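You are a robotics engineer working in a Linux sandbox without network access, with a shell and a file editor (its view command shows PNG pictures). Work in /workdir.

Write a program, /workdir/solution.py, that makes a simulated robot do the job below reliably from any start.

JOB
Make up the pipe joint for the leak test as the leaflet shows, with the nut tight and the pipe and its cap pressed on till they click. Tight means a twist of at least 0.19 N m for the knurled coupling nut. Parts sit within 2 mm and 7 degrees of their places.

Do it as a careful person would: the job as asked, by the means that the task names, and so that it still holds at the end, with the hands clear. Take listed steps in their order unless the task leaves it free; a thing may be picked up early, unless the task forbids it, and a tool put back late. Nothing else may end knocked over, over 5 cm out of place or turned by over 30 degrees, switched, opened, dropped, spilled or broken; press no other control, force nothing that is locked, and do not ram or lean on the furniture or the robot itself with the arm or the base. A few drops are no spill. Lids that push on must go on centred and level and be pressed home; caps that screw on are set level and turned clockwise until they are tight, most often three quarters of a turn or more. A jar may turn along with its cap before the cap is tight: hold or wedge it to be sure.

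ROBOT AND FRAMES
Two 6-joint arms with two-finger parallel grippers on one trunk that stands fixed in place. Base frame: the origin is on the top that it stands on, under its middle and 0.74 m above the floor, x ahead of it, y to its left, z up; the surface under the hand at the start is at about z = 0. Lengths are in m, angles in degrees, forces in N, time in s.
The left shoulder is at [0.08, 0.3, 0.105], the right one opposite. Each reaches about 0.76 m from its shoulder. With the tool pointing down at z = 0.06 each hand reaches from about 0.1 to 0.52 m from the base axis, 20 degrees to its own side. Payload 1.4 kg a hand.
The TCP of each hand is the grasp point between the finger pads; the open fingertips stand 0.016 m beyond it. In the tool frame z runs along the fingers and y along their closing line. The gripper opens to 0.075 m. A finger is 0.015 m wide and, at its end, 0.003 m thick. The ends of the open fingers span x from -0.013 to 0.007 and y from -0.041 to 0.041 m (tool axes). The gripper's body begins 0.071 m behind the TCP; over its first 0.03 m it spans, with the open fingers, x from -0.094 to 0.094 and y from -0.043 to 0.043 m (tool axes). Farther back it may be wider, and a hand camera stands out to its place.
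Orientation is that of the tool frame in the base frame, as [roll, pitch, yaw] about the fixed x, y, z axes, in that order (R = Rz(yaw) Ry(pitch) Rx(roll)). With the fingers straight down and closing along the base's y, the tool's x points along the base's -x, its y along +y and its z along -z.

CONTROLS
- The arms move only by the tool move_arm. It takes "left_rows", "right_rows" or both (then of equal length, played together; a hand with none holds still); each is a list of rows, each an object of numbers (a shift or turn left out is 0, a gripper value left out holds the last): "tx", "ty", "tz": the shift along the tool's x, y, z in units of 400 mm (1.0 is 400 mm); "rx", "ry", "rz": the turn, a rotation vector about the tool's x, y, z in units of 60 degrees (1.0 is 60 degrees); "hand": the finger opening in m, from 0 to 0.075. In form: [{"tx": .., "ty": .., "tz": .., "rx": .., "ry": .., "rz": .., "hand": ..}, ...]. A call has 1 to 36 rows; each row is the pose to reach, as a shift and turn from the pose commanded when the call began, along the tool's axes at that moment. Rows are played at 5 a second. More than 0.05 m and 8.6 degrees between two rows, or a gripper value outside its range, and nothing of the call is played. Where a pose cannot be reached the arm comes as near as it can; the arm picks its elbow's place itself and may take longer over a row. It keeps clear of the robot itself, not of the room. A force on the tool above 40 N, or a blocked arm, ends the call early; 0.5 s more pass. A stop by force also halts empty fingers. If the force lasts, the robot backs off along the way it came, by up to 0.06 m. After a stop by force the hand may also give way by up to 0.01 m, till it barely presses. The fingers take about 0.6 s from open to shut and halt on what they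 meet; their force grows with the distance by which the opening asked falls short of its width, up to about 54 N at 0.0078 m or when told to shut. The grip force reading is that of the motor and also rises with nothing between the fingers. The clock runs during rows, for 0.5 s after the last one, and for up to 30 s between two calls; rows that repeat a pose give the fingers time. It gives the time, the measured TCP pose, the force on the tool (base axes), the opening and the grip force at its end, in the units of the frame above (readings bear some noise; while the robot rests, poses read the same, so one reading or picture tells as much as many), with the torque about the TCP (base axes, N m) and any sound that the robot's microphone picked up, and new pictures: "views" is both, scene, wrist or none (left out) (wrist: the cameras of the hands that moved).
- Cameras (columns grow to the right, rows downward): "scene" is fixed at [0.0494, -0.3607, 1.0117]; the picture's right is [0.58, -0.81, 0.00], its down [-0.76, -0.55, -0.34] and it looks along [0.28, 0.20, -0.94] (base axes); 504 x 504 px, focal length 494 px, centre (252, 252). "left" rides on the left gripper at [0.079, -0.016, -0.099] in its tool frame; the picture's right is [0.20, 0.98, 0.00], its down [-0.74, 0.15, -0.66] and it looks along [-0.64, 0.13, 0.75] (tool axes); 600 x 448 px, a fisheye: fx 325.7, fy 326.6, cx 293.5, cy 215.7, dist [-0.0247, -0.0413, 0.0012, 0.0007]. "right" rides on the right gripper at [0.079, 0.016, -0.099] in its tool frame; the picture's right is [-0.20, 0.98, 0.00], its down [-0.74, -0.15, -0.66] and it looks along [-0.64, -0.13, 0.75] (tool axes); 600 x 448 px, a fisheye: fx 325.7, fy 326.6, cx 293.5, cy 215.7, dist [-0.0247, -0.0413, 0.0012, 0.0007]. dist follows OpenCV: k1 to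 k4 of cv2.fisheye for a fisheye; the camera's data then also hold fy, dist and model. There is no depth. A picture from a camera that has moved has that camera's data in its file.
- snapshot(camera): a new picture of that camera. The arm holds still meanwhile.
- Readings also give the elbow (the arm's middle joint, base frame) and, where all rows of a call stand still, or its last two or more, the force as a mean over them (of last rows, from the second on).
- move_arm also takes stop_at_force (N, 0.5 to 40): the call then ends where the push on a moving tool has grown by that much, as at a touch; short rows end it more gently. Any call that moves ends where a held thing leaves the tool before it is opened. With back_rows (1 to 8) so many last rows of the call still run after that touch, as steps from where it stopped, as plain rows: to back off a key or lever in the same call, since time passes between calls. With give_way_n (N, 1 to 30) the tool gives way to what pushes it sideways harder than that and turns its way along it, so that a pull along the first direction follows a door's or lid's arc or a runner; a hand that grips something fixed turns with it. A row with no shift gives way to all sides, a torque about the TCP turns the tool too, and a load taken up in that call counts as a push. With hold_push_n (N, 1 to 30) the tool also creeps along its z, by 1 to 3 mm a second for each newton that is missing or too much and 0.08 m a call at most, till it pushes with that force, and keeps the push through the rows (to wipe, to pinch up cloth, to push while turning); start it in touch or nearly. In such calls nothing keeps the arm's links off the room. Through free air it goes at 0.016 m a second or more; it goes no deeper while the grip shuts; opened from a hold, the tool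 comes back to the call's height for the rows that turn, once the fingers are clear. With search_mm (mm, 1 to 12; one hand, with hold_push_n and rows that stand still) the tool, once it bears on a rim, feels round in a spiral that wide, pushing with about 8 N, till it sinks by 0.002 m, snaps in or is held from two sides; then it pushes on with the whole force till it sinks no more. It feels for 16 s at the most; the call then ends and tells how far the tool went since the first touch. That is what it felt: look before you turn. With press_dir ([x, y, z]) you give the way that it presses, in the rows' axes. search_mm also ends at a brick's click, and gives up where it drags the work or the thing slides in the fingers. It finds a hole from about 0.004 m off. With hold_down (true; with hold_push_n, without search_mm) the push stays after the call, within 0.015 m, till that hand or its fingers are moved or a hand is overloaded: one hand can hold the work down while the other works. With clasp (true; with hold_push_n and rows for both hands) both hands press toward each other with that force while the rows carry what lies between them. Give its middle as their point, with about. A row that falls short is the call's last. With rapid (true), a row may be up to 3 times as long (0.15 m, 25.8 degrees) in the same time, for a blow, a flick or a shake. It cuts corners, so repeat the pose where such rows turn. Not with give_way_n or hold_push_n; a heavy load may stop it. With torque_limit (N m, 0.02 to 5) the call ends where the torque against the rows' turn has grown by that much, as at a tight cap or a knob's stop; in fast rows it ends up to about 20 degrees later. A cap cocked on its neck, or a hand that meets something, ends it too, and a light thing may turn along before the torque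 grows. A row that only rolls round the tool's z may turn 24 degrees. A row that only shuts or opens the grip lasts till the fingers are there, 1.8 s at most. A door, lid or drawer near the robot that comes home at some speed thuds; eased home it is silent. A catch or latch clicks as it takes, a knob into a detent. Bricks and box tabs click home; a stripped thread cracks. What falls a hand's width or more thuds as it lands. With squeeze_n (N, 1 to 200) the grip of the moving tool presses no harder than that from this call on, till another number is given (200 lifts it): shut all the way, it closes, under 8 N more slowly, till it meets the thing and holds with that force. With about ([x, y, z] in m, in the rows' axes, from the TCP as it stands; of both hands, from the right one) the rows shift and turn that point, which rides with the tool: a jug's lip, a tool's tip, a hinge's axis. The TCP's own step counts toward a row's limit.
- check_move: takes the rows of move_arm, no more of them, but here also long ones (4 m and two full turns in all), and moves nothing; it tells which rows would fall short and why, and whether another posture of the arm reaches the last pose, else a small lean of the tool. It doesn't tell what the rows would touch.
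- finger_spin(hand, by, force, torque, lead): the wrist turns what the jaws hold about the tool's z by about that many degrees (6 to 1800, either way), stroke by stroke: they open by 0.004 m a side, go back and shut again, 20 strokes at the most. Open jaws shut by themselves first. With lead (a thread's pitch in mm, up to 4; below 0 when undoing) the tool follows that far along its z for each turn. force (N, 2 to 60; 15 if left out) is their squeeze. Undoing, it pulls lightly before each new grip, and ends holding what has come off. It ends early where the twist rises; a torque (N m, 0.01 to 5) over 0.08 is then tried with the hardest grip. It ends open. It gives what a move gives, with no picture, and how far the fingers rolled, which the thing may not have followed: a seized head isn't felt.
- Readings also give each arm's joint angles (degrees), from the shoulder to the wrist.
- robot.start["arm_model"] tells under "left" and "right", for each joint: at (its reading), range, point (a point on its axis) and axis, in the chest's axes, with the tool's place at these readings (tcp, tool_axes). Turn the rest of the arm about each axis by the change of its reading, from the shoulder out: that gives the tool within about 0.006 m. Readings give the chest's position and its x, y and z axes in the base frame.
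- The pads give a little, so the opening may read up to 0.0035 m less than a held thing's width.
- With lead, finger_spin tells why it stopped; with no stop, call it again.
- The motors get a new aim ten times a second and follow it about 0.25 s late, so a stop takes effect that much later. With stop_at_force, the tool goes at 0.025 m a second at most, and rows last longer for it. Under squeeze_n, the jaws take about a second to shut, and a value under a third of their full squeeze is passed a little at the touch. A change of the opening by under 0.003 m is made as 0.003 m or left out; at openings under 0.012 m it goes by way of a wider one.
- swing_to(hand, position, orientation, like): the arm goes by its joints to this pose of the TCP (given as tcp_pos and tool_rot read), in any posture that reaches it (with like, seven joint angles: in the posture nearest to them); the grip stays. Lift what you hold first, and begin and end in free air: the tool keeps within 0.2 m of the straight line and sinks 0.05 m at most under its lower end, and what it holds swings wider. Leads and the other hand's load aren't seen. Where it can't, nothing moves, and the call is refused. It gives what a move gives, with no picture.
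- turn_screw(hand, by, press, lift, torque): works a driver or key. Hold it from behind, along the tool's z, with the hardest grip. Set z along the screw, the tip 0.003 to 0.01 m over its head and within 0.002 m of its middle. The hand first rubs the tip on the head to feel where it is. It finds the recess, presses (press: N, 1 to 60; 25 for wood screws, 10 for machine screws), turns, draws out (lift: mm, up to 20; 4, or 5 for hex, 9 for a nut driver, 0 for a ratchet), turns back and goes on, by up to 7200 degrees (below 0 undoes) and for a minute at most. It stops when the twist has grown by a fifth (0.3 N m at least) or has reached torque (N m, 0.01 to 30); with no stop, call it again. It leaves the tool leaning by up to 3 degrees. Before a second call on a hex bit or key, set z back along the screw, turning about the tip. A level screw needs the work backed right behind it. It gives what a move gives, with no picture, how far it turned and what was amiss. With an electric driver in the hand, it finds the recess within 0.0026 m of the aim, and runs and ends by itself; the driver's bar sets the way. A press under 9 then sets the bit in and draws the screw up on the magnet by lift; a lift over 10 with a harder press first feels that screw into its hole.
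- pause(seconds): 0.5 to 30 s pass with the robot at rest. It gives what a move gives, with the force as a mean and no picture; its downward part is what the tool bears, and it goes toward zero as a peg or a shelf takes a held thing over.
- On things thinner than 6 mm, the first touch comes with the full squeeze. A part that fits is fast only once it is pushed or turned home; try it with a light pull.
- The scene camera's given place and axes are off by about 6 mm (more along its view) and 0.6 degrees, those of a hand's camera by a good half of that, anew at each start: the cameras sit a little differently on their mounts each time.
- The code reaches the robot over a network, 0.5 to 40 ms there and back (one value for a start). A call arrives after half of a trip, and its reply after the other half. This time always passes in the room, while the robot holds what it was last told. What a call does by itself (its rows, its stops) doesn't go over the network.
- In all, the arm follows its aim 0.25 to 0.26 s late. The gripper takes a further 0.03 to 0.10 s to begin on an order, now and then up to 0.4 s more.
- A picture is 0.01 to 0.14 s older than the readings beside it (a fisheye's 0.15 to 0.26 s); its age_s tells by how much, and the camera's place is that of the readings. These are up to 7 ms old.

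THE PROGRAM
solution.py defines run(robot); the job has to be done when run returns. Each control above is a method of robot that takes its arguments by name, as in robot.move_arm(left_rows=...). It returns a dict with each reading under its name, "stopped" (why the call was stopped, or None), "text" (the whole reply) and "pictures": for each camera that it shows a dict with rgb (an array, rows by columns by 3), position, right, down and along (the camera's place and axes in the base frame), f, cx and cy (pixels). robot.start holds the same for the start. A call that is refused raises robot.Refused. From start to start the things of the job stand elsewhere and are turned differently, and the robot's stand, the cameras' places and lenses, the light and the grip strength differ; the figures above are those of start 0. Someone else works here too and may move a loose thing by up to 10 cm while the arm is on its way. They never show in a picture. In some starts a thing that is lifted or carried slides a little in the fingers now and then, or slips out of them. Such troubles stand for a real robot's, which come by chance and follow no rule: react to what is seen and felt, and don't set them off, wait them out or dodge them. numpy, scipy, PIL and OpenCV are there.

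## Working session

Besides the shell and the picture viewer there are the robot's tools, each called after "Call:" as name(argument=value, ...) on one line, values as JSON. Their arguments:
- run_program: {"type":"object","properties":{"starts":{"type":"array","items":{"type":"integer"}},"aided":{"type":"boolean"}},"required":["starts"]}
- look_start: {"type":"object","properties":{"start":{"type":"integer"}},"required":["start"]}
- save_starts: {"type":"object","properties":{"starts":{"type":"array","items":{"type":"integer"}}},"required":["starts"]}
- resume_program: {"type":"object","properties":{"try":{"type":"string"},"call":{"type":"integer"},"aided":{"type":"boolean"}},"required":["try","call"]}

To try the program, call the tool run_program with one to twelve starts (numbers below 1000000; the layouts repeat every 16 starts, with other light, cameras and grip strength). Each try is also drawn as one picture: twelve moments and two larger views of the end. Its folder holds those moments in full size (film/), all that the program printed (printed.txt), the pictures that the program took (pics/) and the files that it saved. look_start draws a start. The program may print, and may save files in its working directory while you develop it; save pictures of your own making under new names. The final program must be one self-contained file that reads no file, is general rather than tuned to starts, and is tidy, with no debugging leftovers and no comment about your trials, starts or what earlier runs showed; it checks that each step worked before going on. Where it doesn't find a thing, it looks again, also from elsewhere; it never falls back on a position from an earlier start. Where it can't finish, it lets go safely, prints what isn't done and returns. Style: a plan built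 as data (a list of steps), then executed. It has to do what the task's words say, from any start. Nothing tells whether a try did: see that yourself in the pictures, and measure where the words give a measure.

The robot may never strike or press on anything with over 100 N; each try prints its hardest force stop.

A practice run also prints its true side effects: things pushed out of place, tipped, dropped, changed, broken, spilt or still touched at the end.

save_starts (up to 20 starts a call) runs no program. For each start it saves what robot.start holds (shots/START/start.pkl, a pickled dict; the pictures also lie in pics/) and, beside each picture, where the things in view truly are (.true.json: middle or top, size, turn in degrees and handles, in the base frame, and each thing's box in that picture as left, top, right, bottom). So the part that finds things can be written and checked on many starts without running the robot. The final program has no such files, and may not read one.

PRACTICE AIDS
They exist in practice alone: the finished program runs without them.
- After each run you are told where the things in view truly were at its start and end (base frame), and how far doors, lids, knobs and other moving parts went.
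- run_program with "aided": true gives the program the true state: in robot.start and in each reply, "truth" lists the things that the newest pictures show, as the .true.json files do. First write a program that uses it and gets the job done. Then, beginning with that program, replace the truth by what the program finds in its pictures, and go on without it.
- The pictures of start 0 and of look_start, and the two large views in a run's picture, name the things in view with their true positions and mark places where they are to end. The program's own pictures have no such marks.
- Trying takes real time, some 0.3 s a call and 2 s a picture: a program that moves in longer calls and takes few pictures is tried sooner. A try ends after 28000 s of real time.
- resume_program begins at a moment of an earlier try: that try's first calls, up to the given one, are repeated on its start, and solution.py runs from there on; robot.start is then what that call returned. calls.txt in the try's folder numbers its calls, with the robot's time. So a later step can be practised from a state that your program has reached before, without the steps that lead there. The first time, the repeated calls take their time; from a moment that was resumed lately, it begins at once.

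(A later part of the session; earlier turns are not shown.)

```bash
cd /workdir/src; cat d_belief.py e_hand.py
```

```text
# ---------------------------------------------------------------- where the hand and the things truly are

JOINTS = [0, 1, 3, 4, 5, 6]
# With its elbow straighter than this, the arm sways.
LEAST_BEND = 48 * DEG
# What lies between the readings and the truth: each joint's offset, its sag under gravity (per N m)
# and its play; the base's shift and lean; the camera's shift and turn on its mount.
ERROR_MEAN = np.r_[np.zeros(6), np.array([0, 0.1, 0.07, 0.4, 0.2, 0]) * DEG,
                   np.array([-0.15, -0.06, -0.06, -0.08, -0.08, -0.08]) * DEG,
                   np.array([0, 0, -5]) * MM, np.array([0, -0.8, 0]) * DEG, np.zeros(6)]
ERROR_DOUBT = np.r_[np.array([0.001, 1.2, 1.2, 4, 3, 4]) * DEG, np.array([0.001, 0.1, 0.1, 0.4, 0.3, 0.001]) * DEG,
                    np.full(6, 0.12 * DEG), spread(0.001, 5, 0.5), spread(3, 3, 0.35, 0.35)]
ERRORS = len(ERROR_MEAN)
SLACK = spread(0.5, 0.5, 0.15, 0.15)


class Chain:
    """The arm's six joints as its model gives them."""

    def __init__(self, model, chest):
        self.at, self.range = (np.radians(model[key])[JOINTS] for key in ("at", "range"))
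        self.range[2, 0] = LEAST_BEND
        self.points = np.array(model["point"])[JOINTS] + chest
        self.axes = unit(np.array(model["axis"])[JOINTS])
        self.tool = Pose(np.array(model["tcp"]) + chest, Rotation.from_matrix(np.array(model["tool_axes"]).T).as_matrix())

    def frames(self, q):
        """A point on each joint's axis, the axes, and the tool."""
        link, points, axes = Pose(), [], []
        for point, axis, angle in zip(self.points, self.axes, q - self.at):
            points.append(link(point))
            axes.append(link.R @ axis)
            link = link @ hinge(point, axis * angle)
        return np.array(points), np.array(axes), link @ self.tool

    def solve(self, goal, q, margin=2 * DEG):
        """Joint angles near q that put the tool at goal, and by how much (m) they miss; the turn gives way first."""
        weight = np.r_[1, 1, 1, 0.02, 0.02, 0.02]
        low, high = self.range[:, 0] + margin, self.range[:, 1] - margin
        for _ in range(30):
            points, axes, tool = self.frames(q)
            miss = goal.minus(tool)
            rates, free = joint_rates(points, axes, tool.p) * weight[:, None], np.ones(6, bool)
            for _ in range(2):
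                used = rates * free
                step = np.linalg.solve(used.T @ used + 1e-6 * np.eye(6), used.T @ (weight * miss))
                free &= ~((q <= low) & (step < 0) | (q >= high) & (step > 0))
            before, q = q, np.clip(q + step / max(1, np.abs(step).max() / 0.3), low, high)
            if np.abs(q - before).max() < 2e-5:
                break
        return q, float(np.linalg.norm(miss * [1, 1, 1, 0.15, 0.15, 0.15]))


def joint_rates(points, axes, at):
    return np.hstack([np.cross(axes, at - points), axes]).T


class Posture:
    """The arm at joint angles q, with the tool as it is read and the side of its play that each joint leans on."""

    def __init__(self, chain, q, lean, tool=None):
        self.q, self.lean = q, lean
        self.points, self.axes, modelled = chain.frames(q)
        self.tool = tool or modelled
        p = self.points
        centres = np.array([p[0], (p[1] + p[2]) / 2, (p[2] + p[3]) / 2, p[4], p[5], modelled([-0.04, 0, -0.09])])
        weights = -9.81 * np.array([0, 1.5, 1.0, 0.45, 0.4, 0.6])[:, None] * UP
        gravity = [np.cross(centres[i:] - p[i], weights[i:]).sum(0) @ self.axes[i] for i in range(6)]
        self.bends = np.hstack([np.eye(6), np.diag(gravity), np.diag(lean)])

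    def error(self, errors):
        """Takes the tool as it is read to where it truly is."""
        total = Pose(errors[18:21], turn(errors[21:24]))
        for point, axis, angle in zip(self.points, self.axes, self.bends @ errors[:18]):
            total = total @ hinge(point, axis * angle)
        return total


class Shot:
    """What one picture told: for each thing, its pose in the camera's frame and how firmly that is known."""

    def __init__(self, posture, slack_doubt):
        self.posture, self.slack_doubt = posture, slack_doubt
        self.slack = np.zeros(6)
        self.sightings = {}


class Belief:
    """A least-squares fit of the arm's errors and the things' poses to all pictures so far."""

    def __init__(self, mount):
        self.given_mount = mount
        self.errors = ERROR_MEAN.copy()
        self.shots, self.things = [], []
        self.covariance, self.slot = np.diag(ERROR_DOUBT ** 2), {}

    @property
    def mount(self):
        return self.given_mount.moved(self.errors[24:])

    def tool_of(self, shot):
        return (shot.posture.error(self.errors) @ shot.posture.tool).moved(shot.slack)

    def doubt(self, thing):
        i = self.slot.get(thing)
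        return np.full(6, np.inf) if i is None else np.sqrt(np.diag(self.covariance)[i:i + 6])

    def _terms(self, shot, robust):
        """The shot's rows of the fit: the columns they use, their rates (slack last) and their misses."""
        tool, posture = self.tool_of(shot), shot.posture
        camera = tool @ self.mount
        rates = np.zeros((6, ERRORS + 6))
        rates[:, :18] = joint_rates(posture.points, posture.axes, posture.tool(self.mount.p)) @ posture.bends
        rates[:, 18:24] = lever(camera.p)
        rates[:, 24:ERRORS] = twice(tool.R)
        rates[:, ERRORS:] = lever(camera.p - tool.p)
        in_hand = np.zeros_like(rates)
        in_hand[:, 24:ERRORS] = np.eye(6)
        things = [thing for thing in shot.sightings if thing in self.slot]
        A, b = np.zeros((6 * len(things) + 6, ERRORS + 6 * len(things) + 6)), []
        for k, thing in enumerate(things):
            seen, firmness, target = shot.sightings[thing]
            eye, eye_rates = (self.mount, in_hand) if thing.held else (camera, rates)
            miss = target - firmness @ (eye.inv() @ thing.pose).minus(seen)
            weight = (1 + miss @ miss / 16) ** -0.5 if robust else 1
            own = weight * firmness @ twice(eye.R.T)
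            through_eye = -own @ lever(thing.pose.p - eye.p) @ eye_rates
            rows = slice(6 * k, 6 * k + 6)
            A[rows, :ERRORS], A[rows, -6:] = through_eye[:, :ERRORS], through_eye[:, ERRORS:]
            A[rows, ERRORS + 6 * k:ERRORS + 6 * k + 6] = own
            b.append(weight * miss)
        A[-6:, -6:] = np.diag(1 / shot.slack_doubt)
        columns = np.concatenate([np.arange(ERRORS)] + [self.slot[thing] + np.arange(6) for thing in things])
        return columns, A, np.concatenate(b + [-shot.slack / shot.slack_doubt])

    def _add(self, H, g, shot, robust):
        """Adds the shot to the normal equations with its slack eliminated; returns how to get that back."""
        columns, A, b = self._terms(shot, robust)
        N, n = A.T @ A, A.T @ b
        gain = np.linalg.solve(N[-6:, -6:], np.c_[N[-6:, :-6], n[-6:]])
        H[np.ix_(columns, columns)] += N[:-6, :-6] - N[:-6, -6:] @ gain[:, :-1]
        g[columns] += n[:-6] - N[:-6, -6:] @ gain[:, -1]
        return lambda step: gain[:, -1] - gain[:, :-1] @ step[columns]

    def _past(self):
        self.slot = {thing: ERRORS + 6 * k for k, thing in enumerate(self.things)}
        size = ERRORS + 6 * len(self.things)
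        H, g = np.zeros((size, size)), np.zeros(size)
        H[:ERRORS, :ERRORS] = np.diag(ERROR_DOUBT ** -2.0)
        g[:ERRORS] = (ERROR_MEAN - self.errors) / ERROR_DOUBT ** 2
        for thing, i in self.slot.items():
            block = thing.firmness.T @ thing.firmness
            H[i:i + 6, i:i + 6] = block
            g[i:i + 6] = block @ thing.expected.minus(thing.pose)
        return H, g, [(shot, self._add(H, g, shot, True)) for shot in self.shots]

    def _step(self, step):
        self.errors = self.errors + step[:ERRORS]
        for thing, i in self.slot.items():
            thing.pose = thing.pose.moved(step[i:i + 6])

    def settle(self, rounds=1):
        for _ in range(rounds):
            H, g, slacks = self._past()
            self.covariance = np.linalg.inv(H)
            step = self.covariance @ g
            self._step(step)
            for shot, slack_step in slacks:
                shot.slack = shot.slack + slack_step(step)

    def in_view(self, shot, view, things):
        """Sets the view's camera, and returns a stand-in for each thing at its place in the base frame."""
        tool = self.tool_of(shot)
        view.pose = tool @ self.mount
        return {thing: thing.at(tool @ thing.pose if thing.held else thing.pose) for thing in things}

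    def fit(self, shot, view, things, reaches, hiding=()):
        """Draws the things' outlines onto the picture's edges, seeking these over ever fewer pixels."""
        if shot in self.shots:
            self.shots.remove(shot)
        self.things += [thing for thing in things if thing not in self.things]
        past, pull, _ = self._past()
        for reach in reaches:
            placed = self.in_view(shot, view, list(things) + list(hiding))
            shot.sightings = {}
            for thing in things:
                sighting = view.sight(placed[thing], placed.values(), min(reach, 3) if thing.held else reach, thing.held)
                thing.match, thing.support = placed[thing].match, placed[thing].support
                if sighting and (reach > 3 or thing.match > 0.3):
                    shot.sightings[thing] = sighting
            H, g = past.copy(), pull.copy()
            slack_step = self._add(H, g, shot, False)
            step = np.linalg.solve(H, g)
            pull = pull - past @ step
            self._step(step)
            shot.slack = shot.slack + slack_step(step)
        self.shots.append(shot)
        self.settle()
        self.in_view(shot, view, ())

    def forget(self, thing):
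        if thing in self.things:
            self.things.remove(thing)
            self.settle()


# ---------------------------------------------------------------- moving the hand

WIDE = 0.075
ROW_SHIFT, ROW_TURN = 0.4, 60 * DEG
# How far each joint trails its command against friction.
FRICTION = np.array([0.25, 0.3, 0.4, 0.4, 0.35, 0.3]) * DEG
# The most that one move adds to the reckoned lag of the tool behind its command.
LAG_STEP = spread(1, 1, 0.4, 0.4)
STIFFNESS = np.array([80.0, 80, 80, 10, 10, 10])


class Trouble(Exception):
    """A step that did not work."""


def facing(heading, tilt):
    """The tool's turn with the fingers down, leaning outward by tilt along a heading (degrees)."""
    return turn(heading * DEG * UP) @ turn([0, -tilt * DEG, 0]) @ np.diag([-1.0, 1, -1])


def bend(force):
    """How far the tool is bent up beyond what the readings tell, when it bears down with that force."""
    return 0.8 * MM * np.clip(force / 8, 0, 3) ** 2


def between(a, b, step, turn_step=6 * DEG):
    """Poses in even steps from a (left out) to b."""
    change = b.minus(a)
    count = int(max(1, np.ceil(np.linalg.norm(change[:3]) / step), np.ceil(np.linalg.norm(change[3:]) / turn_step)))
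    return [a.moved(change * k / count) for k in range(1, count + 1)]


class Hand:
    """The right hand, moved in true base coordinates."""

    def __init__(self, robot):
        self.robot = robot
        self.chain = Chain(robot.start["arm_model"]["right"], np.array(robot.start["chest position"]))
        self.q, self.lean, self.lag, self.sounds = None, np.zeros(6), np.zeros(6), ""
        self.note(robot.start)
        self.command = self.read
        self.belief = Belief(self.read.inv() @ View(robot.start["pictures"]["right"]).pose)

    def note(self, reply):
        q = np.radians(reply["right_joint angles"])[JOINTS]
        if self.q is not None:
            self.lean = np.clip(self.lean + (q - self.q) / (0.25 * DEG), -1, 1)
        self.q = q
        self.read = Pose(reply["right_tcp_pos"], Rotation.from_euler("xyz", reply["right_tool_rot"], degrees=True).as_matrix())
        self.force, self.torque = np.array(reply["right_ft_force"]), np.array(reply["right_ft_torque"])
        self.opening, self.squeeze, self.text = reply["right_opening"], reply["right_gripper_force"], reply.get("text", "")
        self.fell_short = re.search(r"out of reach.*?row (\d+)", self.text)
        self.stopped = bool(reply.get("stopped") or self.fell_short)
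        self.sounds += " ".join(line for line in self.text.splitlines() if line.startswith("heard"))

    def call(self, control, **arguments):
        self.note(getattr(self.robot, control)(**arguments))

    def error(self, posture):
        """Takes a read pose to the true one; near the last picture, also by what only that picture showed."""
        error = posture.error(self.belief.errors)
        if not self.belief.shots:
            return error
        last = self.belief.shots[-1]
        nearness = np.exp(-np.sum((posture.tool.minus(last.posture.tool) / np.repeat([0.08, 0.35], 3)) ** 2))
        return (error @ posture.tool).moved(nearness * last.slack) @ posture.tool.inv()

    @property
    def tool(self):
        return self.error(Posture(self.chain, self.q, self.lean, self.read)) @ self.read

    def reading_at(self, goal, q=None, margin=2 * DEG):
        """What the pose will read with the tool truly at goal, the joint angles there, and how far they miss."""
        q = self.q if q is None else q
        read, miss = goal, 0.0
        for _ in range(3):
            read = self.error(Posture(self.chain, q, self.lean, read)).inv() @ goal
            q, miss = self.chain.solve(read, q, margin)
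        return read, q, miss

    def heading_of(self, place):
        return float(np.degrees(np.arctan2(*(place - self.chain.points[0])[1::-1])))

    def play(self, poses, opening=None, **options):
        """Commands a run of read poses, one to a row."""
        poses = [pose for a, b in zip([self.command] + poses, poses) for pose in between(a, b, 0.045, 8.2 * DEG)]
        for first in range(0, len(poses), 36):
            rows, batch = [], poses[first:first + 36]
            for pose in batch:
                local = self.command.inv() @ pose
                values = np.r_[local.p / ROW_SHIFT, rotvec(local.R) / ROW_TURN]
                rows.append(dict(zip(("tx", "ty", "tz", "rx", "ry", "rz"), values.tolist())))
                if opening is not None:
                    rows[-1]["hand"] = float(np.clip(opening, 0, WIDE))
            self.call("move_arm", right_rows=rows, **options)
            if self.stopped:
                pressing = self.fell_short and self.force[2] > 5
                self.command = batch[int(self.fell_short[1]) - 1] if pressing else self.read
                break
            self.command = batch[-1]

    def path(self, goals, step, force=0.0):
        """Read poses along straight lines through true poses, each as near as the joints allow."""
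        poses, q, corner = [], self.q, self.command
        for goal in goals:
            rest = self.reading_at(goal, q)[0].shifted((bend(self.force[2]) - bend(force)) * UP)
            line = between(corner, self.loaded(rest, force), step)
            corner = line[-1]
            for pose in line:
                q, miss = self.chain.solve(pose, q)
                poses.append(pose if miss < 0.1 * MM else self.chain.frames(q)[2])
        return poses, q

    def move(self, *goals, step=0.035, rest=1, **options):
        """Goes in straight lines through true poses, and rests for so many rows at the last."""
        poses, _ = self.path(goals, step)
        self.play(poses + poses[-1:] * rest, **options)

    def ease(self, *goals, step=0.003, shake=3.0, steady=(0, 0, 0.01), free=True, force=0.0, **options):
        """Like move, but shakes the joints out of their friction on the way, about a steady point of the tool."""
        poses, q = self.path(goals, step, force)
        points, axes, tool = self.chain.frames(q)
        patterns = FRICTION * (1 - 2 * np.indices([2] * 6).reshape(6, -1).T)[:32]
        quietest = patterns[np.linalg.norm(patterns @ joint_rates(points, axes, tool(steady))[:3].T, axis=1).argmin()]
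        twitch = shake * joint_rates(points, axes, tool.p) @ quietest
        sizes = np.r_[np.ones(len(poses)), 1, 0.8, 0.65, 0.5, 0.35, 0.2, 0, 0]
        sizes[-2::-2] *= -1
        poses += poses[-1:] * 8
        self.play([pose.moved(twitch * size - self.lag * (force == 0)) for pose, size in zip(poses, sizes)], **options)
        if free and not self.stopped and self.force[2] < 2.5:
            change = np.clip(0.4 * (self.read.minus(self.command) - self.lag), -LAG_STEP, LAG_STEP)
            self.lag = np.clip(self.lag + change, -6 * LAG_STEP, 6 * LAG_STEP)

    def loaded(self, rest, force):
        """The command under which the tool stays at the read pose rest and bears down with that force."""
        q, _ = self.chain.solve(rest, self.q, 0)
        points, axes, tool = self.chain.frames(q)
        return self.chain.frames(q - force * joint_rates(points, axes, tool.p)[2] / STIFFNESS)[2] if force else rest

    def grip(self, opening, rows=4, **options):
        self.play([self.command] * rows, opening, **options)

    def holds(self, width):
        return self.opening > width - 0.007

    @property
    def wide(self):
        return bool(self.opening > WIDE - MM)

    @property
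    def clicked(self):
        return "snap" in self.sounds or "click" in self.sounds

    def shot(self):
        """A picture from where the hand comes to rest, and a Shot to hold what it shows."""
        for _ in range(8):
            before = self.read
            self.call("pause", seconds=0.5)
            if np.linalg.norm(self.read.minus(before) * [1, 1, 1, 0.1, 0.1, 0.1]) < 0.5 * MM:
                break
        view = View(self.robot.snapshot(camera="right")["pictures"]["right"])
        posture = Posture(self.chain, self.q, self.lean, view.pose @ self.belief.given_mount.inv())
        shot = Shot(posture, SLACK * (1 + bend(self.force[2]) / MM))
        shot.slack[2] = bend(self.force[2])
        view.blind_to_hand(self.opening, self.belief.mount)
        self.belief.in_view(shot, view, ())
        return shot, view
```

```bash
cd /workdir/src; cat f_scene.py; cat ../dev/j.py ../dev/harness.py
```

```text
# ---------------------------------------------------------------- finding the things

REACHES = (12, 8, 5, 3, 2, 2)
RING_SEATS = np.array([[x, y, 0] for x in (-40, 40) for y in (-45, 45)]) * MM
PIPE_MARK = 0.0707
LEAST_MATCH = {"stand": 0.55, "thrust ring": 0.45}
# The slants (degrees) at which a part may come to rest after a fall.
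FALLEN = {"pipe": (90,), "thrust ring": (90,), "grip ring": (90, 180), "nut": (90, 180), "liner": (90, 180),
          "cap": (90, 140)}


class Scene:
    """The things by name, kept in step with the pictures."""

    def __init__(self, hand):
        self.hand, self.belief = hand, hand.belief
        self.things = {}
        self.fingertips = []
        self.shot = self.view = None

    def __getitem__(self, name):
        return self.things[name]

    def __contains__(self, name):
        return name in self.things

    def put(self, name, thing):
        self.drop(name)
        self.things[name] = thing
        return thing

    def drop(self, name):
        """Forgets where a thing is; what earlier pictures of it tell about the arm is kept."""
        thing = self.things.pop(name, None)
        if thing in self.belief.things and sum(thing in shot.sightings for shot in self.belief.shots) < 2:
            self.belief.things.remove(thing)

    def loosen(self, names, doubt):
        for name in names:
            if name in self and not self[name].held:
                self.put(name, Thing(self[name].kind, self[name].pose, doubt))

    def pose_of(self, name):
        thing = self.things[name]
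        return self.hand.tool @ thing.pose if thing.held else thing.pose

    def look(self, held=False):
        """Takes a picture and fits the things to it; a held thing only if asked to."""
        self.shot, self.view = self.hand.shot()
        if self.hand.wide and not self.fingertips:
            self.find_fingertips()
        self.refit(REACHES, held)

    def find_fingertips(self):
        """Seeks the open fingertips in the last picture; they tell how the camera truly sits on the hand."""
        tool = self.belief.tool_of(self.shot)
        trials = [Thing("fingertips", tool @ Pose(np.array(shift) * MM), spread(6, 6, 0.35, 0.35), held=True)
                  for shift in product((-8, -3, 3, 8), repeat=3)]
        for trial in trials:
            self.view.refine(trial, (9, 6, 4, 3, 2, 2))
        best = max(trials, key=lambda trial: trial.match)
        if best.match > 0.87:
            self.belief.errors[24:27] -= (tool.inv() @ best.pose).p
            self.fingertips = [Thing("fingertips", Pose(), held=True)]

    def refit(self, reaches, held=False):
        things = [thing for thing in self.things.values() if held or not thing.held]
        hiding = [thing for thing in self.things.values() if thing not in things]
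        self.belief.fit(self.shot, self.view, things + self.fingertips * self.hand.wide, reaches, hiding)

    def sees(self, name):
        """Whether the last picture shows the thing where it is thought to be."""
        return name in self and self[name].match > 0.45 and self[name].support > 15

    def posts(self, but=None):
        """What stands about, as rows of x, y, radius and top."""
        rows = []
        for name, thing in self.things.items():
            place = thing.pose.p
            if name == but or thing.held:
                continue
            if name == "stand":
                rows += [(*place[:2], FITTING.radius, FITTING.height), (*place[:2], 0.08, thing.shape.plate.height)]
            elif name == "ring board":
                rows += [(*seat[:2], 0.0155, 0.024) for seat in thing.pose(RING_SEATS)
                         if but not in self or np.linalg.norm((seat - self[but].pose.p)[:2]) > 0.012]
            elif isinstance(thing.shape, Turned):
                rows.append((*place[:2], thing.shape.radius, thing.shape.span(thing.pose)[1]))
        return np.array(rows).reshape(-1, 4)

    def stand_ins(self, but=None):
        placed = self.belief.in_view(self.shot, self.view, self.things.values())
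        return [placed[thing] for name, thing in self.things.items() if name != but]

    def candidates(self, name, kind, middle, radius, height, doubt, stances=(Pose(),)):
        """Fits of a shape near middle in the last picture."""
        others, rough = self.stand_ins(but=name), kind in ("stand", "fitting")
        fits = [Thing(kind, pose, doubt)
                for pose in self.view.scan(kind, middle, radius, height, stances, 4 if rough else 1.5, others)]
        for fit in fits:
            self.view.refine(fit, (14, 10, 7, 5, 3, 2, 2) if rough else (5, 3, 2, 2), others)
        return fits

    def adopt(self, name, fit, pose, doubt):
        """Takes a fit in the last picture for the thing, which is expected at about that pose."""
        thing = self.put(name, Thing(fit.kind, pose, doubt))
        self.belief.things.append(thing)
        self.shot.sightings[thing] = self.view.sight(fit, self.stand_ins(but=name), 2)
        self.belief.settle(3)
        self.refit((4, 3, 2, 2))

    def ahead(self):
        """The middle of the stretch of table that the last picture shows."""
        return self.view.on_level(self.view.centre - [0, 50], 0.0)

    def find(self, name, fallen=False):
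        """Seeks a thing all over the last picture; a part that may have fallen also on its side and upside down."""
        self.drop(name)
        if name == "stand":
            self._find_stand()
        elif name.endswith("board"):
            self._find_board(name)
        else:
            self._find_part(name, FALLEN.get(name, ()) if fallen else ())
        return name in self

    def _find_stand(self):
        stances = [Pose(R=turn(yaw * DEG * UP)) for yaw in range(0, 90, 6)]
        for fitting in ranked(self.candidates("stand", "fitting", self.ahead(), 0.2, 0, spread(30, 20, 5)))[:2]:
            place = fitting.pose.p
            for fit in ranked(self.candidates("stand", "stand", place, 0.01, place[2], spread(30, 20, 5, 10), stances))[:1]:
                if shows_well(fit, 60):
                    return self.adopt("stand", fit, standing(fit.pose, 0), spread(100, 0.3, 0.1, 20))

    def _find_board(self, name):
        fit = Thing("board", self.view.dark_plate(SHAPES["board"], self.ahead(), 0.25), spread(30, 10, 2, 10))
        self.view.refine(fit, (14, 10, 7, 5, 3, 2, 2), self.stand_ins())
        taken = any(np.linalg.norm(thing.pose.p - fit.pose.p) < 0.13 for thing in self.things.values()
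                    if thing.kind in ("board", "stand"))
        if fit.match > 0.8 and fit.support > 50 and not taken:
            self.adopt(name, fit, standing(fit.pose, 0), spread(100, 0.3, 0.1, 20))

    def _find_part(self, name, slants):
        shape = SHAPES[name]
        others = [thing for thing in self.things.values() if thing.kind != "board" and not thing.held]
        fits = self.candidates(name, name, self.ahead(), 0.2, 0.012, spread(20, 6, 0.5))
        if slants:
            fits += self.candidates(name, name, self.ahead(), 0.2, 0.004, spread(20, 6, 6, 8), shape.stances(slants))
        for fit in ranked(fits):
            middle, low = fit.pose(shape.height / 2 * UP), shape.span(fit.pose)[0]
            taken = any(np.linalg.norm((other.pose.p - middle)[:2]) < shape.radius + 0.008 for other in others)
            pale = name == "thrust ring" and self.view.tone(fit.pose, 0.0168, 0.006) > 0.38 * self.view.tone(fit.pose, 0.035, 0)
            if shows_well(fit, 25) and -0.01 < low < 0.032 and not taken and not pale:
                if slant(fit.pose) < 30:
                    return self.adopt(name, fit, standing(fit.pose, 0.012), spread(100, 6, 0.3))
                if name == "pipe":
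                    fit = fit.at(max(fit.pose, fit.pose @ Pose(shape.height * UP, np.diag([1, -1, -1])), key=self._mark))
                return self.adopt(name, fit, fit.pose.shifted((0.004 - low) * UP), spread(100, 6, 6, 10))

    def _mark(self, pose):
        """How bright a lying pipe is where its white mark would be."""
        uv = self.view.project(pose((PIPE_MARK + np.linspace(-4, 4, 9)[:, None] * MM) * UP) + SHAPES["pipe"].radius * UP)
        return self.view.read(uv[None], np.array([LIGHT])).max()


def standing(pose, height):
    return Pose(np.r_[pose.p[:2], height], aligning(pose.axis, UP) @ pose.R)


def ranked(fits):
    return sorted(fits, key=lambda fit: -fit.support * fit.match / (fit.support + 15))


def shows_well(thing, support):
    return thing.match > LEAST_MATCH.get(thing.kind, 0.65) and thing.support > support
"""Runs the plan with logging: j.go FIRST LAST [checkpoint]"""
from harness import *
import harness as H, sol
SHORT={'pipe':'marked pipe','nut':'knurled coupling nut','cap':'push-on cap','liner':'pipe liner','seal':'rubber seal'}
def tt(name):
    t=H.REC.truth.get(SHORT.get(name,name))
    return '' if t is None else 'T(%.0f %.0f z%.0f t%d y%.0f)'%(t['centre'][0]*1e3,t['centre'][1]*1e3,t['foot_top_z'][0]*1e3,t['tilt'],t['yaw'])
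JOB=None;NOW=[]
STEP={3:['seal','thrust ring'],7:['liner'],2:['seal']}
def hook():
    if hasattr(Scene,'_hooked'): return
    Scene._hooked=True
    look=Scene.look
    def look2(sc,*a,**k):
        look(sc,*a,**k);j=JOB
        extra=''
        if j and j.held and j.held in sc and 'stand' in sc and ('pipe' in sc or 'pipe' not in j.done):
            l=sc[j.held].pose
            extra='HELD %s loc %s tilt %.1f foot %s %s'%(j.held,l(PARTS[j.held].height*UP)*1e3,angle_between(sc.pose_of(j.held).axis,UP),j.place*1e3,tt(j.held))
        elif j and 'pipe' in j.done and 'pipe' in sc and np.linalg.norm(j.place[:2])<0.01: extra='TIPS %s'%(j.place*1e3)+' '.join(n[:4]+tt(n) for n in PARTS if n!='pipe' and n in NOW)
        say('    look',' '.join(f'{n[:6]}:{t.match:.2f}/{t.support:.0f}' for n,t in sc.things.items() if t.support>3 and t.kind!='board' and (not (j and j.held) or n in (j.held,'pipe') or j.held=='pipe' and n=='stand')),extra)
        draw(sc,'')
    Scene.look=look2
    def wrap(cls,name):
        f=getattr(cls,name)
        def g(s,*a,**k):
            r=f(s,*a,**k);say('  >',name,*[x for x in a if isinstance(x,(str,int,float))],'->',r if not isinstance(r,Pose) else '');return r
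        setattr(cls,name,g)
    f0=Job.sees_seal_on_rim
    def sor(s):
        r=f0(s);say('  > seal_on_rim',r and s.on_axis(s.scene['seal'].pose(0.003*UP))[:2]*1e3,r and '%.2f'%s.scene['seal'].match,tt('seal'));return r
    Job.sees_seal_on_rim=sor
    for n in ('find',): wrap(Scene,n)
    for n in ('choose_grip','straddle','press','pick','slide','thread','measure','tamp','lift','search','survey','set_down','push_over_rim'): wrap(Job,n)
def start(robot,cp=None):
    global JOB
    hook()
    JOB=restore(cp) if cp else Job(robot)
    return JOB
def logged(k,step):
    def action(job,name):
        say('=====',k,step.text,'lag',job.hand.lag*U);NOW[:]=STEP.get(k,[])
        try: step.action(job,name)
        except Trouble as e:
            say('TROUBLE',e);raise
        job.done.append(name);say('   ',*[n+tt(n) for n in job.done[-2:]]);checkpoint(job,str(k));job.done.pop()
    return step._replace(action=action)
def go(robot,first='0',last='99',cp=None):
    job=start(robot,cp)
    left=execute(job,[logged(k,s) for k,s in enumerate(PLAN) if k<=int(last)])
    if left: job.retire();print('Not done',[s.name for s in left])
import sys,os,pickle,time,traceback,importlib,re
import numpy as np, cv2
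import sol
from sol import *
np.set_printoptions(precision=2,suppress=True,linewidth=200)
LOG=None
def say(*a):
    print(*a,file=LOG,flush=True)
U=np.array([1e3,1e3,1e3,1/DEG,1/DEG,1/DEG])
class Rec:
    def __init__(s,robot,n=0):
        s.robot=robot;s.start=robot.start;s.Refused=robot.Refused;s.n=n;s.truth={};s.log=[];s.keep(robot.start)
    def keep(s,r):
        for t in r.get('truth',[]) or []: s.truth[t['name']]=t
    def __getattr__(s,name):
        f=getattr(s.robot,name)
        def call(**kw):
            s.n+=1;r=f(**kw);s.keep(r)
            rr=dict(r);rr['pictures']={k:{**v,'rgb':cv2.imencode('.png',np.asarray(v['rgb']))[1]} for k,v in r.get('pictures',{}).items()}
            s.log.append((s.n,name,kw,rr))
            o={k:v for k,v in kw.items() if not k.endswith('rows')};rows=kw.get('right_rows')
            extra=' | '.join(l for l in r.get('text','').split('\n') if l and not re.match(r'(t:|left_|right_|chest|pict|Pict|truth|right joints allow)',l))
            say(f'#{s.n}',name,len(rows) if rows else '',o,('hand %.4f'%rows[-1]['hand']) if rows and 'hand' in rows[-1] else '','t',r.get('t'),r.get('right_tcp_pos'),'F',r.get('right_ft_force'),'T',r.get('right_ft_torque'),'o',r.get('right_opening'),r.get('right_gripper_force'),extra[:400])
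            return r
        return call
REC=None
def truth(name):
    for k,t in REC.truth.items():
        if k.endswith(name) or (name=='liner' and 'liner' in k): return '%s c=%s tilt=%s z=%s size=%s'%(name,np.array(t['centre'])*1e3,t.get('tilt'),np.array(t.get('foot_top_z',0))*1e3,np.array(t['size'])*1e3)
def draw(scene,tag):
    v=scene.view;k=1.5
    im=cv2.resize((255*(v.rgb/255.)**.7).astype(np.uint8),None,fx=k,fy=k,interpolation=cv2.INTER_CUBIC)
    P=scene.belief.in_view(scene.shot,v,scene.things.values())
    for t,p in P.items():
        v.blind=v.rim if t.held else v.rim|v.hand
        e,uv,n=v.outline(p,P.values())
        if len(e)<2: continue
        s,w=v.find_edges(e,uv,n,2)
        for u,ss,ww in zip(uv,s,w):
            cv2.circle(im,tuple(np.round(((u+.5)*k-.5)*16).astype(int)),8,(0,255,0) if ww>0.2 and abs(ss)<1 else (255,0,255),-1,cv2.LINE_AA,4)
    cv2.putText(im,f'{REC.n} {tag}',(5,20),0,.6,(255,255,0),2)
    cv2.imwrite(f'ov_{REC.n:03d}.jpg',im[:520,:,::-1],[cv2.IMWRITE_JPEG_QUALITY,90])
def report(scene,tag=''):
    say('   look',tag,'slack',scene.shot.slack*U,' '.join(f'{n}:{t.match:.2f}/{t.support:.0f}' for n,t in scene.things.items() if t.support>0))
    draw(scene,tag)
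def checkpoint(state,tag):
    h=state.hand;r=h.robot;h.robot=None;v=state.scene.view;state.scene.view=None
    pickle.dump((state,REC.n,REC.truth),open(f'cp_{tag}.pkl','wb'));h.robot=r;state.scene.view=v
    say('== checkpoint',tag,'call',REC.n)
def restore(path):
    state,REC.n,REC.truth=pickle.load(open('/workdir/runs/'+path,'rb'));state.hand.robot=REC
    if isinstance(state.scene.fingertips,Thing): state.scene.fingertips=[state.scene.fingertips]
    return state
def main(robot,script,args):
    global LOG,REC
    LOG=open('log.txt','w');REC=Rec(robot)
    try:
        name,_,fn=script.partition('.')
        getattr(importlib.import_module(name),fn or 'run')(REC,*args)
    except Exception:
        say(traceback.format_exc());print(traceback.format_exc()[-600:])
    pickle.dump((robot.start,REC.log),open('log.pkl','wb'))

class Replay:
    """Gives back the replies of a recorded run."""
    class Refused(Exception): pass
    def __init__(s,run):
        s.start,s.calls=pickle.load(open(f'/workdir/runs/{run}/log.pkl','rb'));s.i=0
    def __getattr__(s,name):
        def call(**kw):
            r=dict(s.calls[s.i][3]);s.i+=1
            r['pictures']={k:{**v,'rgb':cv2.imdecode(v['rgb'],1)} for k,v in r['pictures'].items()}
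            return r
        return call
```

```bash
cd /workdir/src; cat g_job.py
```

```text
# ---------------------------------------------------------------- finding the parts and picking them up

class Part:
    """How a part is held: its width, and the height on it that comes to lie depth beyond the TCP; all in mm."""

    def __init__(self, board, width, height, depth):
        self.board = board
        self.width, self.height, self.depth = width * MM, height * MM, depth * MM


PARTS = {
    "pipe": Part("coupling board", 25, 100, 4),
    "nut": Part("coupling board", 54, 24, 9),
    "cap": Part("coupling board", 38.8, 22, 5),
    "seal": Part("ring board", 34, 3, 4.5),
    "grip ring": Part("ring board", 34.4, 2, 5),
    "liner": Part("ring board", 24.4, 26, 11),
    "thrust ring": Part("ring board", 33.7, 6, 15),
}
# Where the hand goes to look: heading, distance from the arm's base, height and tilt.
LOOKOUTS = {
    "stand": [(17, 0.22, 0.2, 12), (-5, 0.22, 0.2, 12), (40, 0.24, 0.2, 12), (15, 0.3, 0.2, 20)],
    "ring board": [(51, 0.31, 0.2, 15), (58, 0.35, 0.18, 18), (43, 0.36, 0.19, 18), (68, 0.3, 0.2, 15),
                   (33, 0.3, 0.2, 15), (50, 0.44, 0.18, 28), (50, 0.22, 0.2, 12)],
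    "coupling board": [(-28, 0.23, 0.2, 12), (-36, 0.26, 0.2, 15), (-18, 0.27, 0.2, 15), (-50, 0.25, 0.2, 15),
                       (-5, 0.24, 0.2, 12), (-28, 0.36, 0.2, 22)],
}
SOCKET_TOP, PIPE_TOP = 0.085, 0.160
BOARD_TOP, PLATE_TOP = SHAPES["board"].height, SHAPES["stand"].plate.height
SEAL_PINCH = 0.032
# The most that the tool may lean (degrees) with its fingertips near the table.
LOW_TILT = 38
# Points on a finger and on the gripper's body, in the tool frame.
TIP = 0.018
FINGER = np.array([(x, y, z) for z, back, y in ((18, -13, 3), (8, -20, 5), (-2, -26, 7), (-12, -33, 9), (-40, -48, 25))
                   for x in np.linspace(back, 7, 4) for y in (0, y)]) * MM
BODY = np.array([(x, y, z) for z, half in ((-71, 94), (-100, 94), (-140, 40), (-190, 40))
                 for x in np.linspace(-half, half, 11) for y in (-43, -15, 15, 43)]) * MM


def gap(points, posts):
    """The least distance between points and upright posts."""
    across = np.linalg.norm(points[:, None, :2] - posts[:, :2], axis=-1) - posts[:, 2]
    return np.maximum(across, points[:, 2:] - posts[:, 3]).min(initial=1.0)


class Picker:
    """Finds parts, picks them up and carries them."""

    def __init__(self, robot):
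        self.hand = Hand(robot)
        self.scene = Scene(self.hand)
        self.done = []  # the steps done, each named after its thing
        self.held = self.pinch = None
        self.left_at = {}  # where the hand was when a part left it

    # ---- getting about

    def underside(self, tool):
        """How high the held part's lowest point is with the tool at that pose."""
        return SHAPES[self.held].span(tool @ self.scene[self.held].pose)[0]

    def raised(self, poses):
        """The poses, each lifted till the hand and what it holds are clear of all that stands near it."""
        posts = self.scene.posts()
        lowest = 0.02 if "stand" in self.scene else PIPE_TOP if "pipe" in self.done else SOCKET_TOP
        for pose in poses:
            hang = max(TIP, pose.p[2] - self.underside(pose)) if self.held else TIP
            near = np.maximum(np.linalg.norm(pose.p[:2] - posts[:, :2], axis=1) - posts[:, 2] - 0.1, 0)
            floor = (posts[:, 3] - 1.2 * near).max(initial=lowest) + hang + 0.014
            yield pose.shifted(max(0, floor - pose.p[2]) * UP)

    def travel(self, goal):
        """Goes to a pose, over whatever stands in the way."""
        start = self.hand.tool
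        self.hand.move(*self.raised([start] + between(start, goal, 0.03)), goal)

    def lookout(self, heading, distance, height, tilt):
        base = self.hand.chain.points[0] * [1, 1, 0]
        return Pose(base + turn(heading * DEG * UP) @ [distance, 0, height], facing(heading, tilt))

    def beside(self, place, back, height, tilt, swing=0):
        heading = self.hand.heading_of(place) + swing
        return Pose(place * [1, 1, 0] + turn(heading * DEG * UP) @ [-back, 0, height], facing(heading, tilt))

    def look_from(self, goal):
        self.travel(*self.raised([goal]))
        self.scene.look()

    # ---- finding

    def search(self, name, views):
        """Seeks a part from one view after another, and takes a closer look at what it finds."""
        scene = self.scene
        for view in views:
            self.look_from(view)
            if scene.find(name, fallen=True):
                self.look_from(self.beside(self.grip_point(name), 0.03, 0.17, 15))
                if scene.sees(name) or scene.find(name, fallen=True):
                    return True
        return False

    def survey(self, name):
        """Finds a part's board afresh, with all that is still on it; says whether the part is among that."""
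        scene, board = self.scene, PARTS[name].board
        names = [board] + [n for n, part in PARTS.items() if part.board == board and n not in self.done]
        for n in names:
            scene.drop(n)
        for count, lookout in enumerate(LOOKOUTS[board]):
            self.look_from(self.lookout(*lookout))
            for n in names:
                if n not in scene or (scene[n].support > 5 and scene[n].match < 0.4):
                    scene.find(n)
            if name in scene and count >= (1 if all(n in scene for n in names) else 2):
                break
        return name in scene

    def locate(self, name):
        """Looks for a part where it left the hand, then on its board, then everywhere else."""
        near = [self.beside(self.left_at[name], back, 0.2, 12, swing)
                for back, swing in ((0.05, 0), (0.05, 35), (0.05, -35), (-0.03, 0))] if name in self.left_at else []
        everywhere = [self.lookout(*lookout) for lookouts in LOOKOUTS.values() for lookout in lookouts]
        if not (self.search(name, near) or self.survey(name) or self.search(name, everywhere)):
            raise Trouble(f"the {name} was not found")

    # ---- picking up

    def grip_point(self, name):
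        """Where a part is to be held; one that is upside down, by its middle."""
        thing = self.scene[name]
        return thing.pose((thing.shape.height / 2 if slant(thing.pose) > 120 else PARTS[name].height) * UP)

    def gripping(self, name, point, swing, tilt):
        """The tool's pose for holding a part at that point."""
        R = facing(self.hand.heading_of(point) + swing, tilt)
        return Pose(point - PARTS[name].depth * R[:, 2], R)

    def grasp_pose(self, name, swing, tilt):
        """The tool's pose for taking a part, with the fingertips clear of what it rests on."""
        thing = self.scene[name]
        pose, low = self.gripping(name, self.grip_point(name), swing, tilt), thing.shape.span(thing.pose)[0]
        on_stand = np.linalg.norm((thing.pose.p - self.scene["stand"].pose.p)[:2]) < 0.08 and low > PLATE_TOP - 0.005
        floor = PLATE_TOP if on_stand else BOARD_TOP if low > BOARD_TOP / 2 else 0
        clear = 2.4 if name != "seal" else 1.6 if low > floor + 0.006 else -0.4
        return pose.shifted(max(0, floor + clear * MM - pose(FINGER)[:, 2].min()) * UP)

    def room(self, name):
        return min(WIDE, PARTS[name].width + 0.014)

    def miss(self, pose):
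        """By how many mm the arm falls short of a pose."""
        return self.hand.reading_at(pose, margin=4 * DEG)[2] / MM

    def grips(self, name):
        """The swings and tilts with which a part may be taken, each with what speaks against it."""
        pose = self.scene[name].pose
        if slant(pose) < 30:
            mouth = self.scene["stand"].pose(((SOCKET_TOP if name == "pipe" else PIPE_TOP) + 0.012) * UP)
            for tilt in range(15, 46, 5):
                above = self.miss(self.gripping(name, mouth + PARTS[name].height * UP, 0, tilt))
                yield from ((swing, tilt, above + tilt / 10) for swing in range(-75, 76, 15))
        elif slant(pose) > 160:
            yield from ((swing, LOW_TILT, 0) for swing in range(-75, 76, 15))
        else:
            along = np.degrees(np.arctan2(*pose.axis[1::-1])) - self.hand.heading_of(self.grip_point(name))
            for tilt, cost in ((LOW_TILT, 0), (30, 3), (15, 12), (0, 12), (-15, 12), (-30, 14)):
                yield (along + 180) % 360 - 180, -tilt, cost
                yield along % 360 - 180, tilt, cost

    def choose_grip(self, name, tried):
        """The swing and tilt that keep the hand clear of other things and within its reach."""
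        posts = self.scene.posts(but=name)
        points = np.vstack([BODY] + [(FINGER + [0, opening / 2, 0]) * [1, side, 1]
                                     for opening in (self.room(name), PARTS[name].width) for side in (-1, 1)])
        options = []
        for swing, tilt, cost in self.grips(name):
            tight = max(0, 0.007 - gap(self.grasp_pose(name, swing, tilt)(points), posts))
            options.append((cost + abs(swing) / 25 + tight / MM + 3 * sum(abs(swing - s) < 20 for s in tried), swing, tilt))
        best = (np.inf,)
        for cost, swing, tilt in sorted(options):
            if cost < best[0]:
                best = min(best, (cost + 3 * self.miss(self.grasp_pose(name, swing, tilt).shifted(0.03 * UP)), swing, tilt))
        return best[1:]

    def straddle(self, name, swing, tilt):
        """Brings the open fingers down around a part; says whether it is between them."""
        hand, scene = self.hand, self.scene
        top = SHAPES[name].span(scene[name].pose)[1] - self.grip_point(name)[2] + 0.02
        self.travel(self.grasp_pose(name, swing, tilt).shifted((top + 0.02) * UP))
        scene.look()
        if not scene.sees(name):
            return False
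        hand.ease(self.grasp_pose(name, swing, tilt).shifted(top * UP), step=0.008, opening=self.room(name))
        scene.look()
        for within in (0.8, 0.8, 1.2, 1.8, 2.5):
            if not scene.sees(name):
                return False
            hand.ease(self.grasp_pose(name, swing, tilt), step=0.004)
            scene.look()
            miss = self.grasp_pose(name, swing, tilt).minus(hand.tool)
            if np.abs(miss[:3] * [1, 1, 0.7]).max() < within * MM:
                return scene.sees(name)
        return False

    def take_along(self, name):
        """From now on the part is thought to lie midway between the fingers."""
        local = self.hand.tool.inv() @ self.scene[name].pose
        axis = unit(local.axis * [1, 0, 1])
        self.held = name
        self.pinch = Pose(local(PARTS[name].height * UP) * [1, 0, 1], np.c_[np.cross([0, 1, 0], axis), [0, 1, 0], axis])
        foot = Pose(self.pinch.p - axis * PARTS[name].height, aligning(local.axis, axis) @ local.R)
        self.scene.put(name, self.in_hand(foot))

    def in_hand(self, local, tool=Pose()):
        """The held part as it lay at local, give or take a slide along its axis and a pivot between the pads."""
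        height = PARTS[self.held].height * UP
        local = local.shifted(-self.pinch.inv()(local(height))[0] * self.pinch.R[:, 0])
        doubt = np.r_[np.array([0.12, 0.3, 1.5]) * MM, np.array([0.5, 1.5, 0.5]) * DEG]
        return Thing(self.held, tool @ local, doubt, True, tool @ Pose(local(height), self.pinch.R))

    def look_at_held(self):
        """Looks anew at how the part lies in the fingers; says whether it is still there."""
        scene, name = self.scene, self.held
        thing = scene.put(name, self.in_hand(scene[name].pose))
        scene.look(held=True)
        if thing.match < (0.55 if name == "seal" else 0.7):
            tool, others = self.hand.belief.tool_of(scene.shot), scene.stand_ins(but=name)
            trials = [self.in_hand((hinge(thing.pose(PARTS[name].height * UP), [0, pivot * DEG, 0]) @ thing.pose)
                                   .shifted(slide * MM * self.pinch.axis), tool)
                      for slide in range(-18, 7, 3) for pivot in range(-24, 25, 4)]
            for trial in trials:
                scene.view.refine(trial, (3, 2, 2), others)
            best = max(trials, key=lambda trial: trial.match * trial.support)
            if best.match * best.support > 1.15 * thing.match * thing.support:
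                thing = scene.put(name, self.in_hand(tool.inv() @ best.pose))
                scene.refit((3, 2, 2), held=True)
        return thing.match > 0.4 if name == "seal" else self.hand.holds(PARTS[name].width)

    def pinch_seal(self):
        """Pinches the soft seal just so far that it does not clamp a peg inside it."""
        hand = self.hand
        hand.grip(0.031)
        pegged = hand.squeeze > 5
        pinch = hand.opening + 0.4 * MM if pegged else SEAL_PINCH
        for _ in range(8):
            hand.grip(0.0375, rows=2)
            hand.grip(pinch, rows=3)
            if 0.45 < hand.squeeze < 1.9 or not pegged:
                break
            pinch += 0.2 * MM * np.sign(hand.squeeze - 1)

    def lift_seal(self):
        """Draws the seal up; lowers it again if it has slid towards the fingertips."""
        hand = self.hand
        self.pinch_seal()
        self.take_along("seal")
        low = hand.command
        hand.play(between(low, low.shifted(0.022 * UP), 0.002) + [low.shifted(0.022 * UP)])
        if not hand.stopped and self.look_at_held():
            if self.scene["seal"].pose(PARTS["seal"].height * UP)[2] < self.pinch.p[2] + 5.5 * MM:
                return True
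        hand.play(between(hand.command, low, 0.004))
        return False

    def lift(self, name):
        """Shuts the fingers on a part and lifts it clear; says whether it came along."""
        hand = self.hand
        if name == "seal":
            return self.lift_seal()
        hand.grip(0)
        if not hand.holds(PARTS[name].width):
            return False
        self.take_along(name)
        hand.ease(hand.tool.shifted(0.026 * UP), step=0.003, shake=2)
        return self.look_at_held()

    def pick(self, name):
        """Takes a part so that it can go onto the joint; one that has fallen over is first stood up."""
        hand, scene, tried = self.hand, self.scene, []
        for _ in range(8):
            if name not in scene:
                self.locate(name)
            swing, tilt = self.choose_grip(name, tried)
            fallen = slant(scene[name].pose) > 30
            if self.straddle(name, swing, tilt):
                scene.loosen([n for n in scene.things if n not in self.done + [name]], spread(2, 0.5, 0.2, 1))
                if self.lift(name):
                    if not fallen:
                        return
                    self.set_down()
                    continue
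            tried.append(swing)
            self.held = None
            scene.drop(name)
            hand.grip(self.room(name))
            self.back_off()
        raise Trouble(f"the {name} could not be picked up")

    def back_off(self):
        self.hand.move(self.hand.tool.shifted(0.03 * UP), step=0.01)
        self.hand.grip(WIDE)

    # ---- setting down

    def let_go(self):
        name, self.held = self.held, None
        self.left_at[name] = self.hand.tool.p
        self.hand.grip(min(WIDE, PARTS[name].width + 0.012))
        self.scene.drop(name)

    @property
    def held_tilt(self):
        """The tool's tilt at which the held part is upright."""
        axis = self.scene[self.held].pose.axis
        return float(np.degrees(np.arctan2(-axis[0], -axis[2])))

    def free_spot(self):
        """A place on the table that is clear of all things, well away from the joint and easy to reach."""
        things = [thing for thing in self.scene.things.values() if not thing.held]

        def merit(spot):
            room = min(np.linalg.norm((thing.pose.p - spot)[:2]) - thing.shape.radius for thing in things)
            return min(room, 0.02) + 0.2 * min(np.linalg.norm(spot - self.scene["stand"].pose.p), 0.18)

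        return max((self.lookout(heading, distance, 0, 0).p for distance in (0.28, 0.25, 0.22)
                    for heading in range(-10, 70, 5)), key=merit)

    def set_down(self):
        """Stands the held part on the table; where the hand cannot lean so far, lays it down for a better grip."""
        spot, posts, local = self.free_spot(), self.scene.posts(), self.scene[self.held].pose
        most, spare = (66, 3) if self.held == "pipe" else (LOW_TILT, 24)
        lying = abs(self.held_tilt) > most + spare
        tilt = np.clip(self.held_tilt - lying * 90 * np.sign(self.held_tilt), -most, most)
        options = []
        for swing in range(-120, 121, 15):
            R = facing(self.hand.heading_of(spot) + swing, tilt)
            pose = Pose(spot - R @ local(SHAPES[self.held].height / 2 * UP) * [1, 1, 0], R)
            pose = pose.shifted(-min(self.underside(pose), pose(FINGER)[:, 2].min()) * UP)
            cost = angle_between(R @ local.axis, spot - self.scene["stand"].pose.p) / 5 if lying else abs(swing) / 25
            tight = max(0, 0.02 - gap(pose(BODY), posts)) / MM
            options.append((cost + tight + 3 * self.miss(pose.shifted(0.03 * UP)), swing, pose))
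        pose = min(options)[2]
        self.travel(pose.shifted(0.025 * UP))
        if self.hand.holds(PARTS[self.held].width):
            self.scene.look()
            self.hand.ease(pose.shifted(-MM * UP), free=False)
        self.let_go()
        self.back_off()
```

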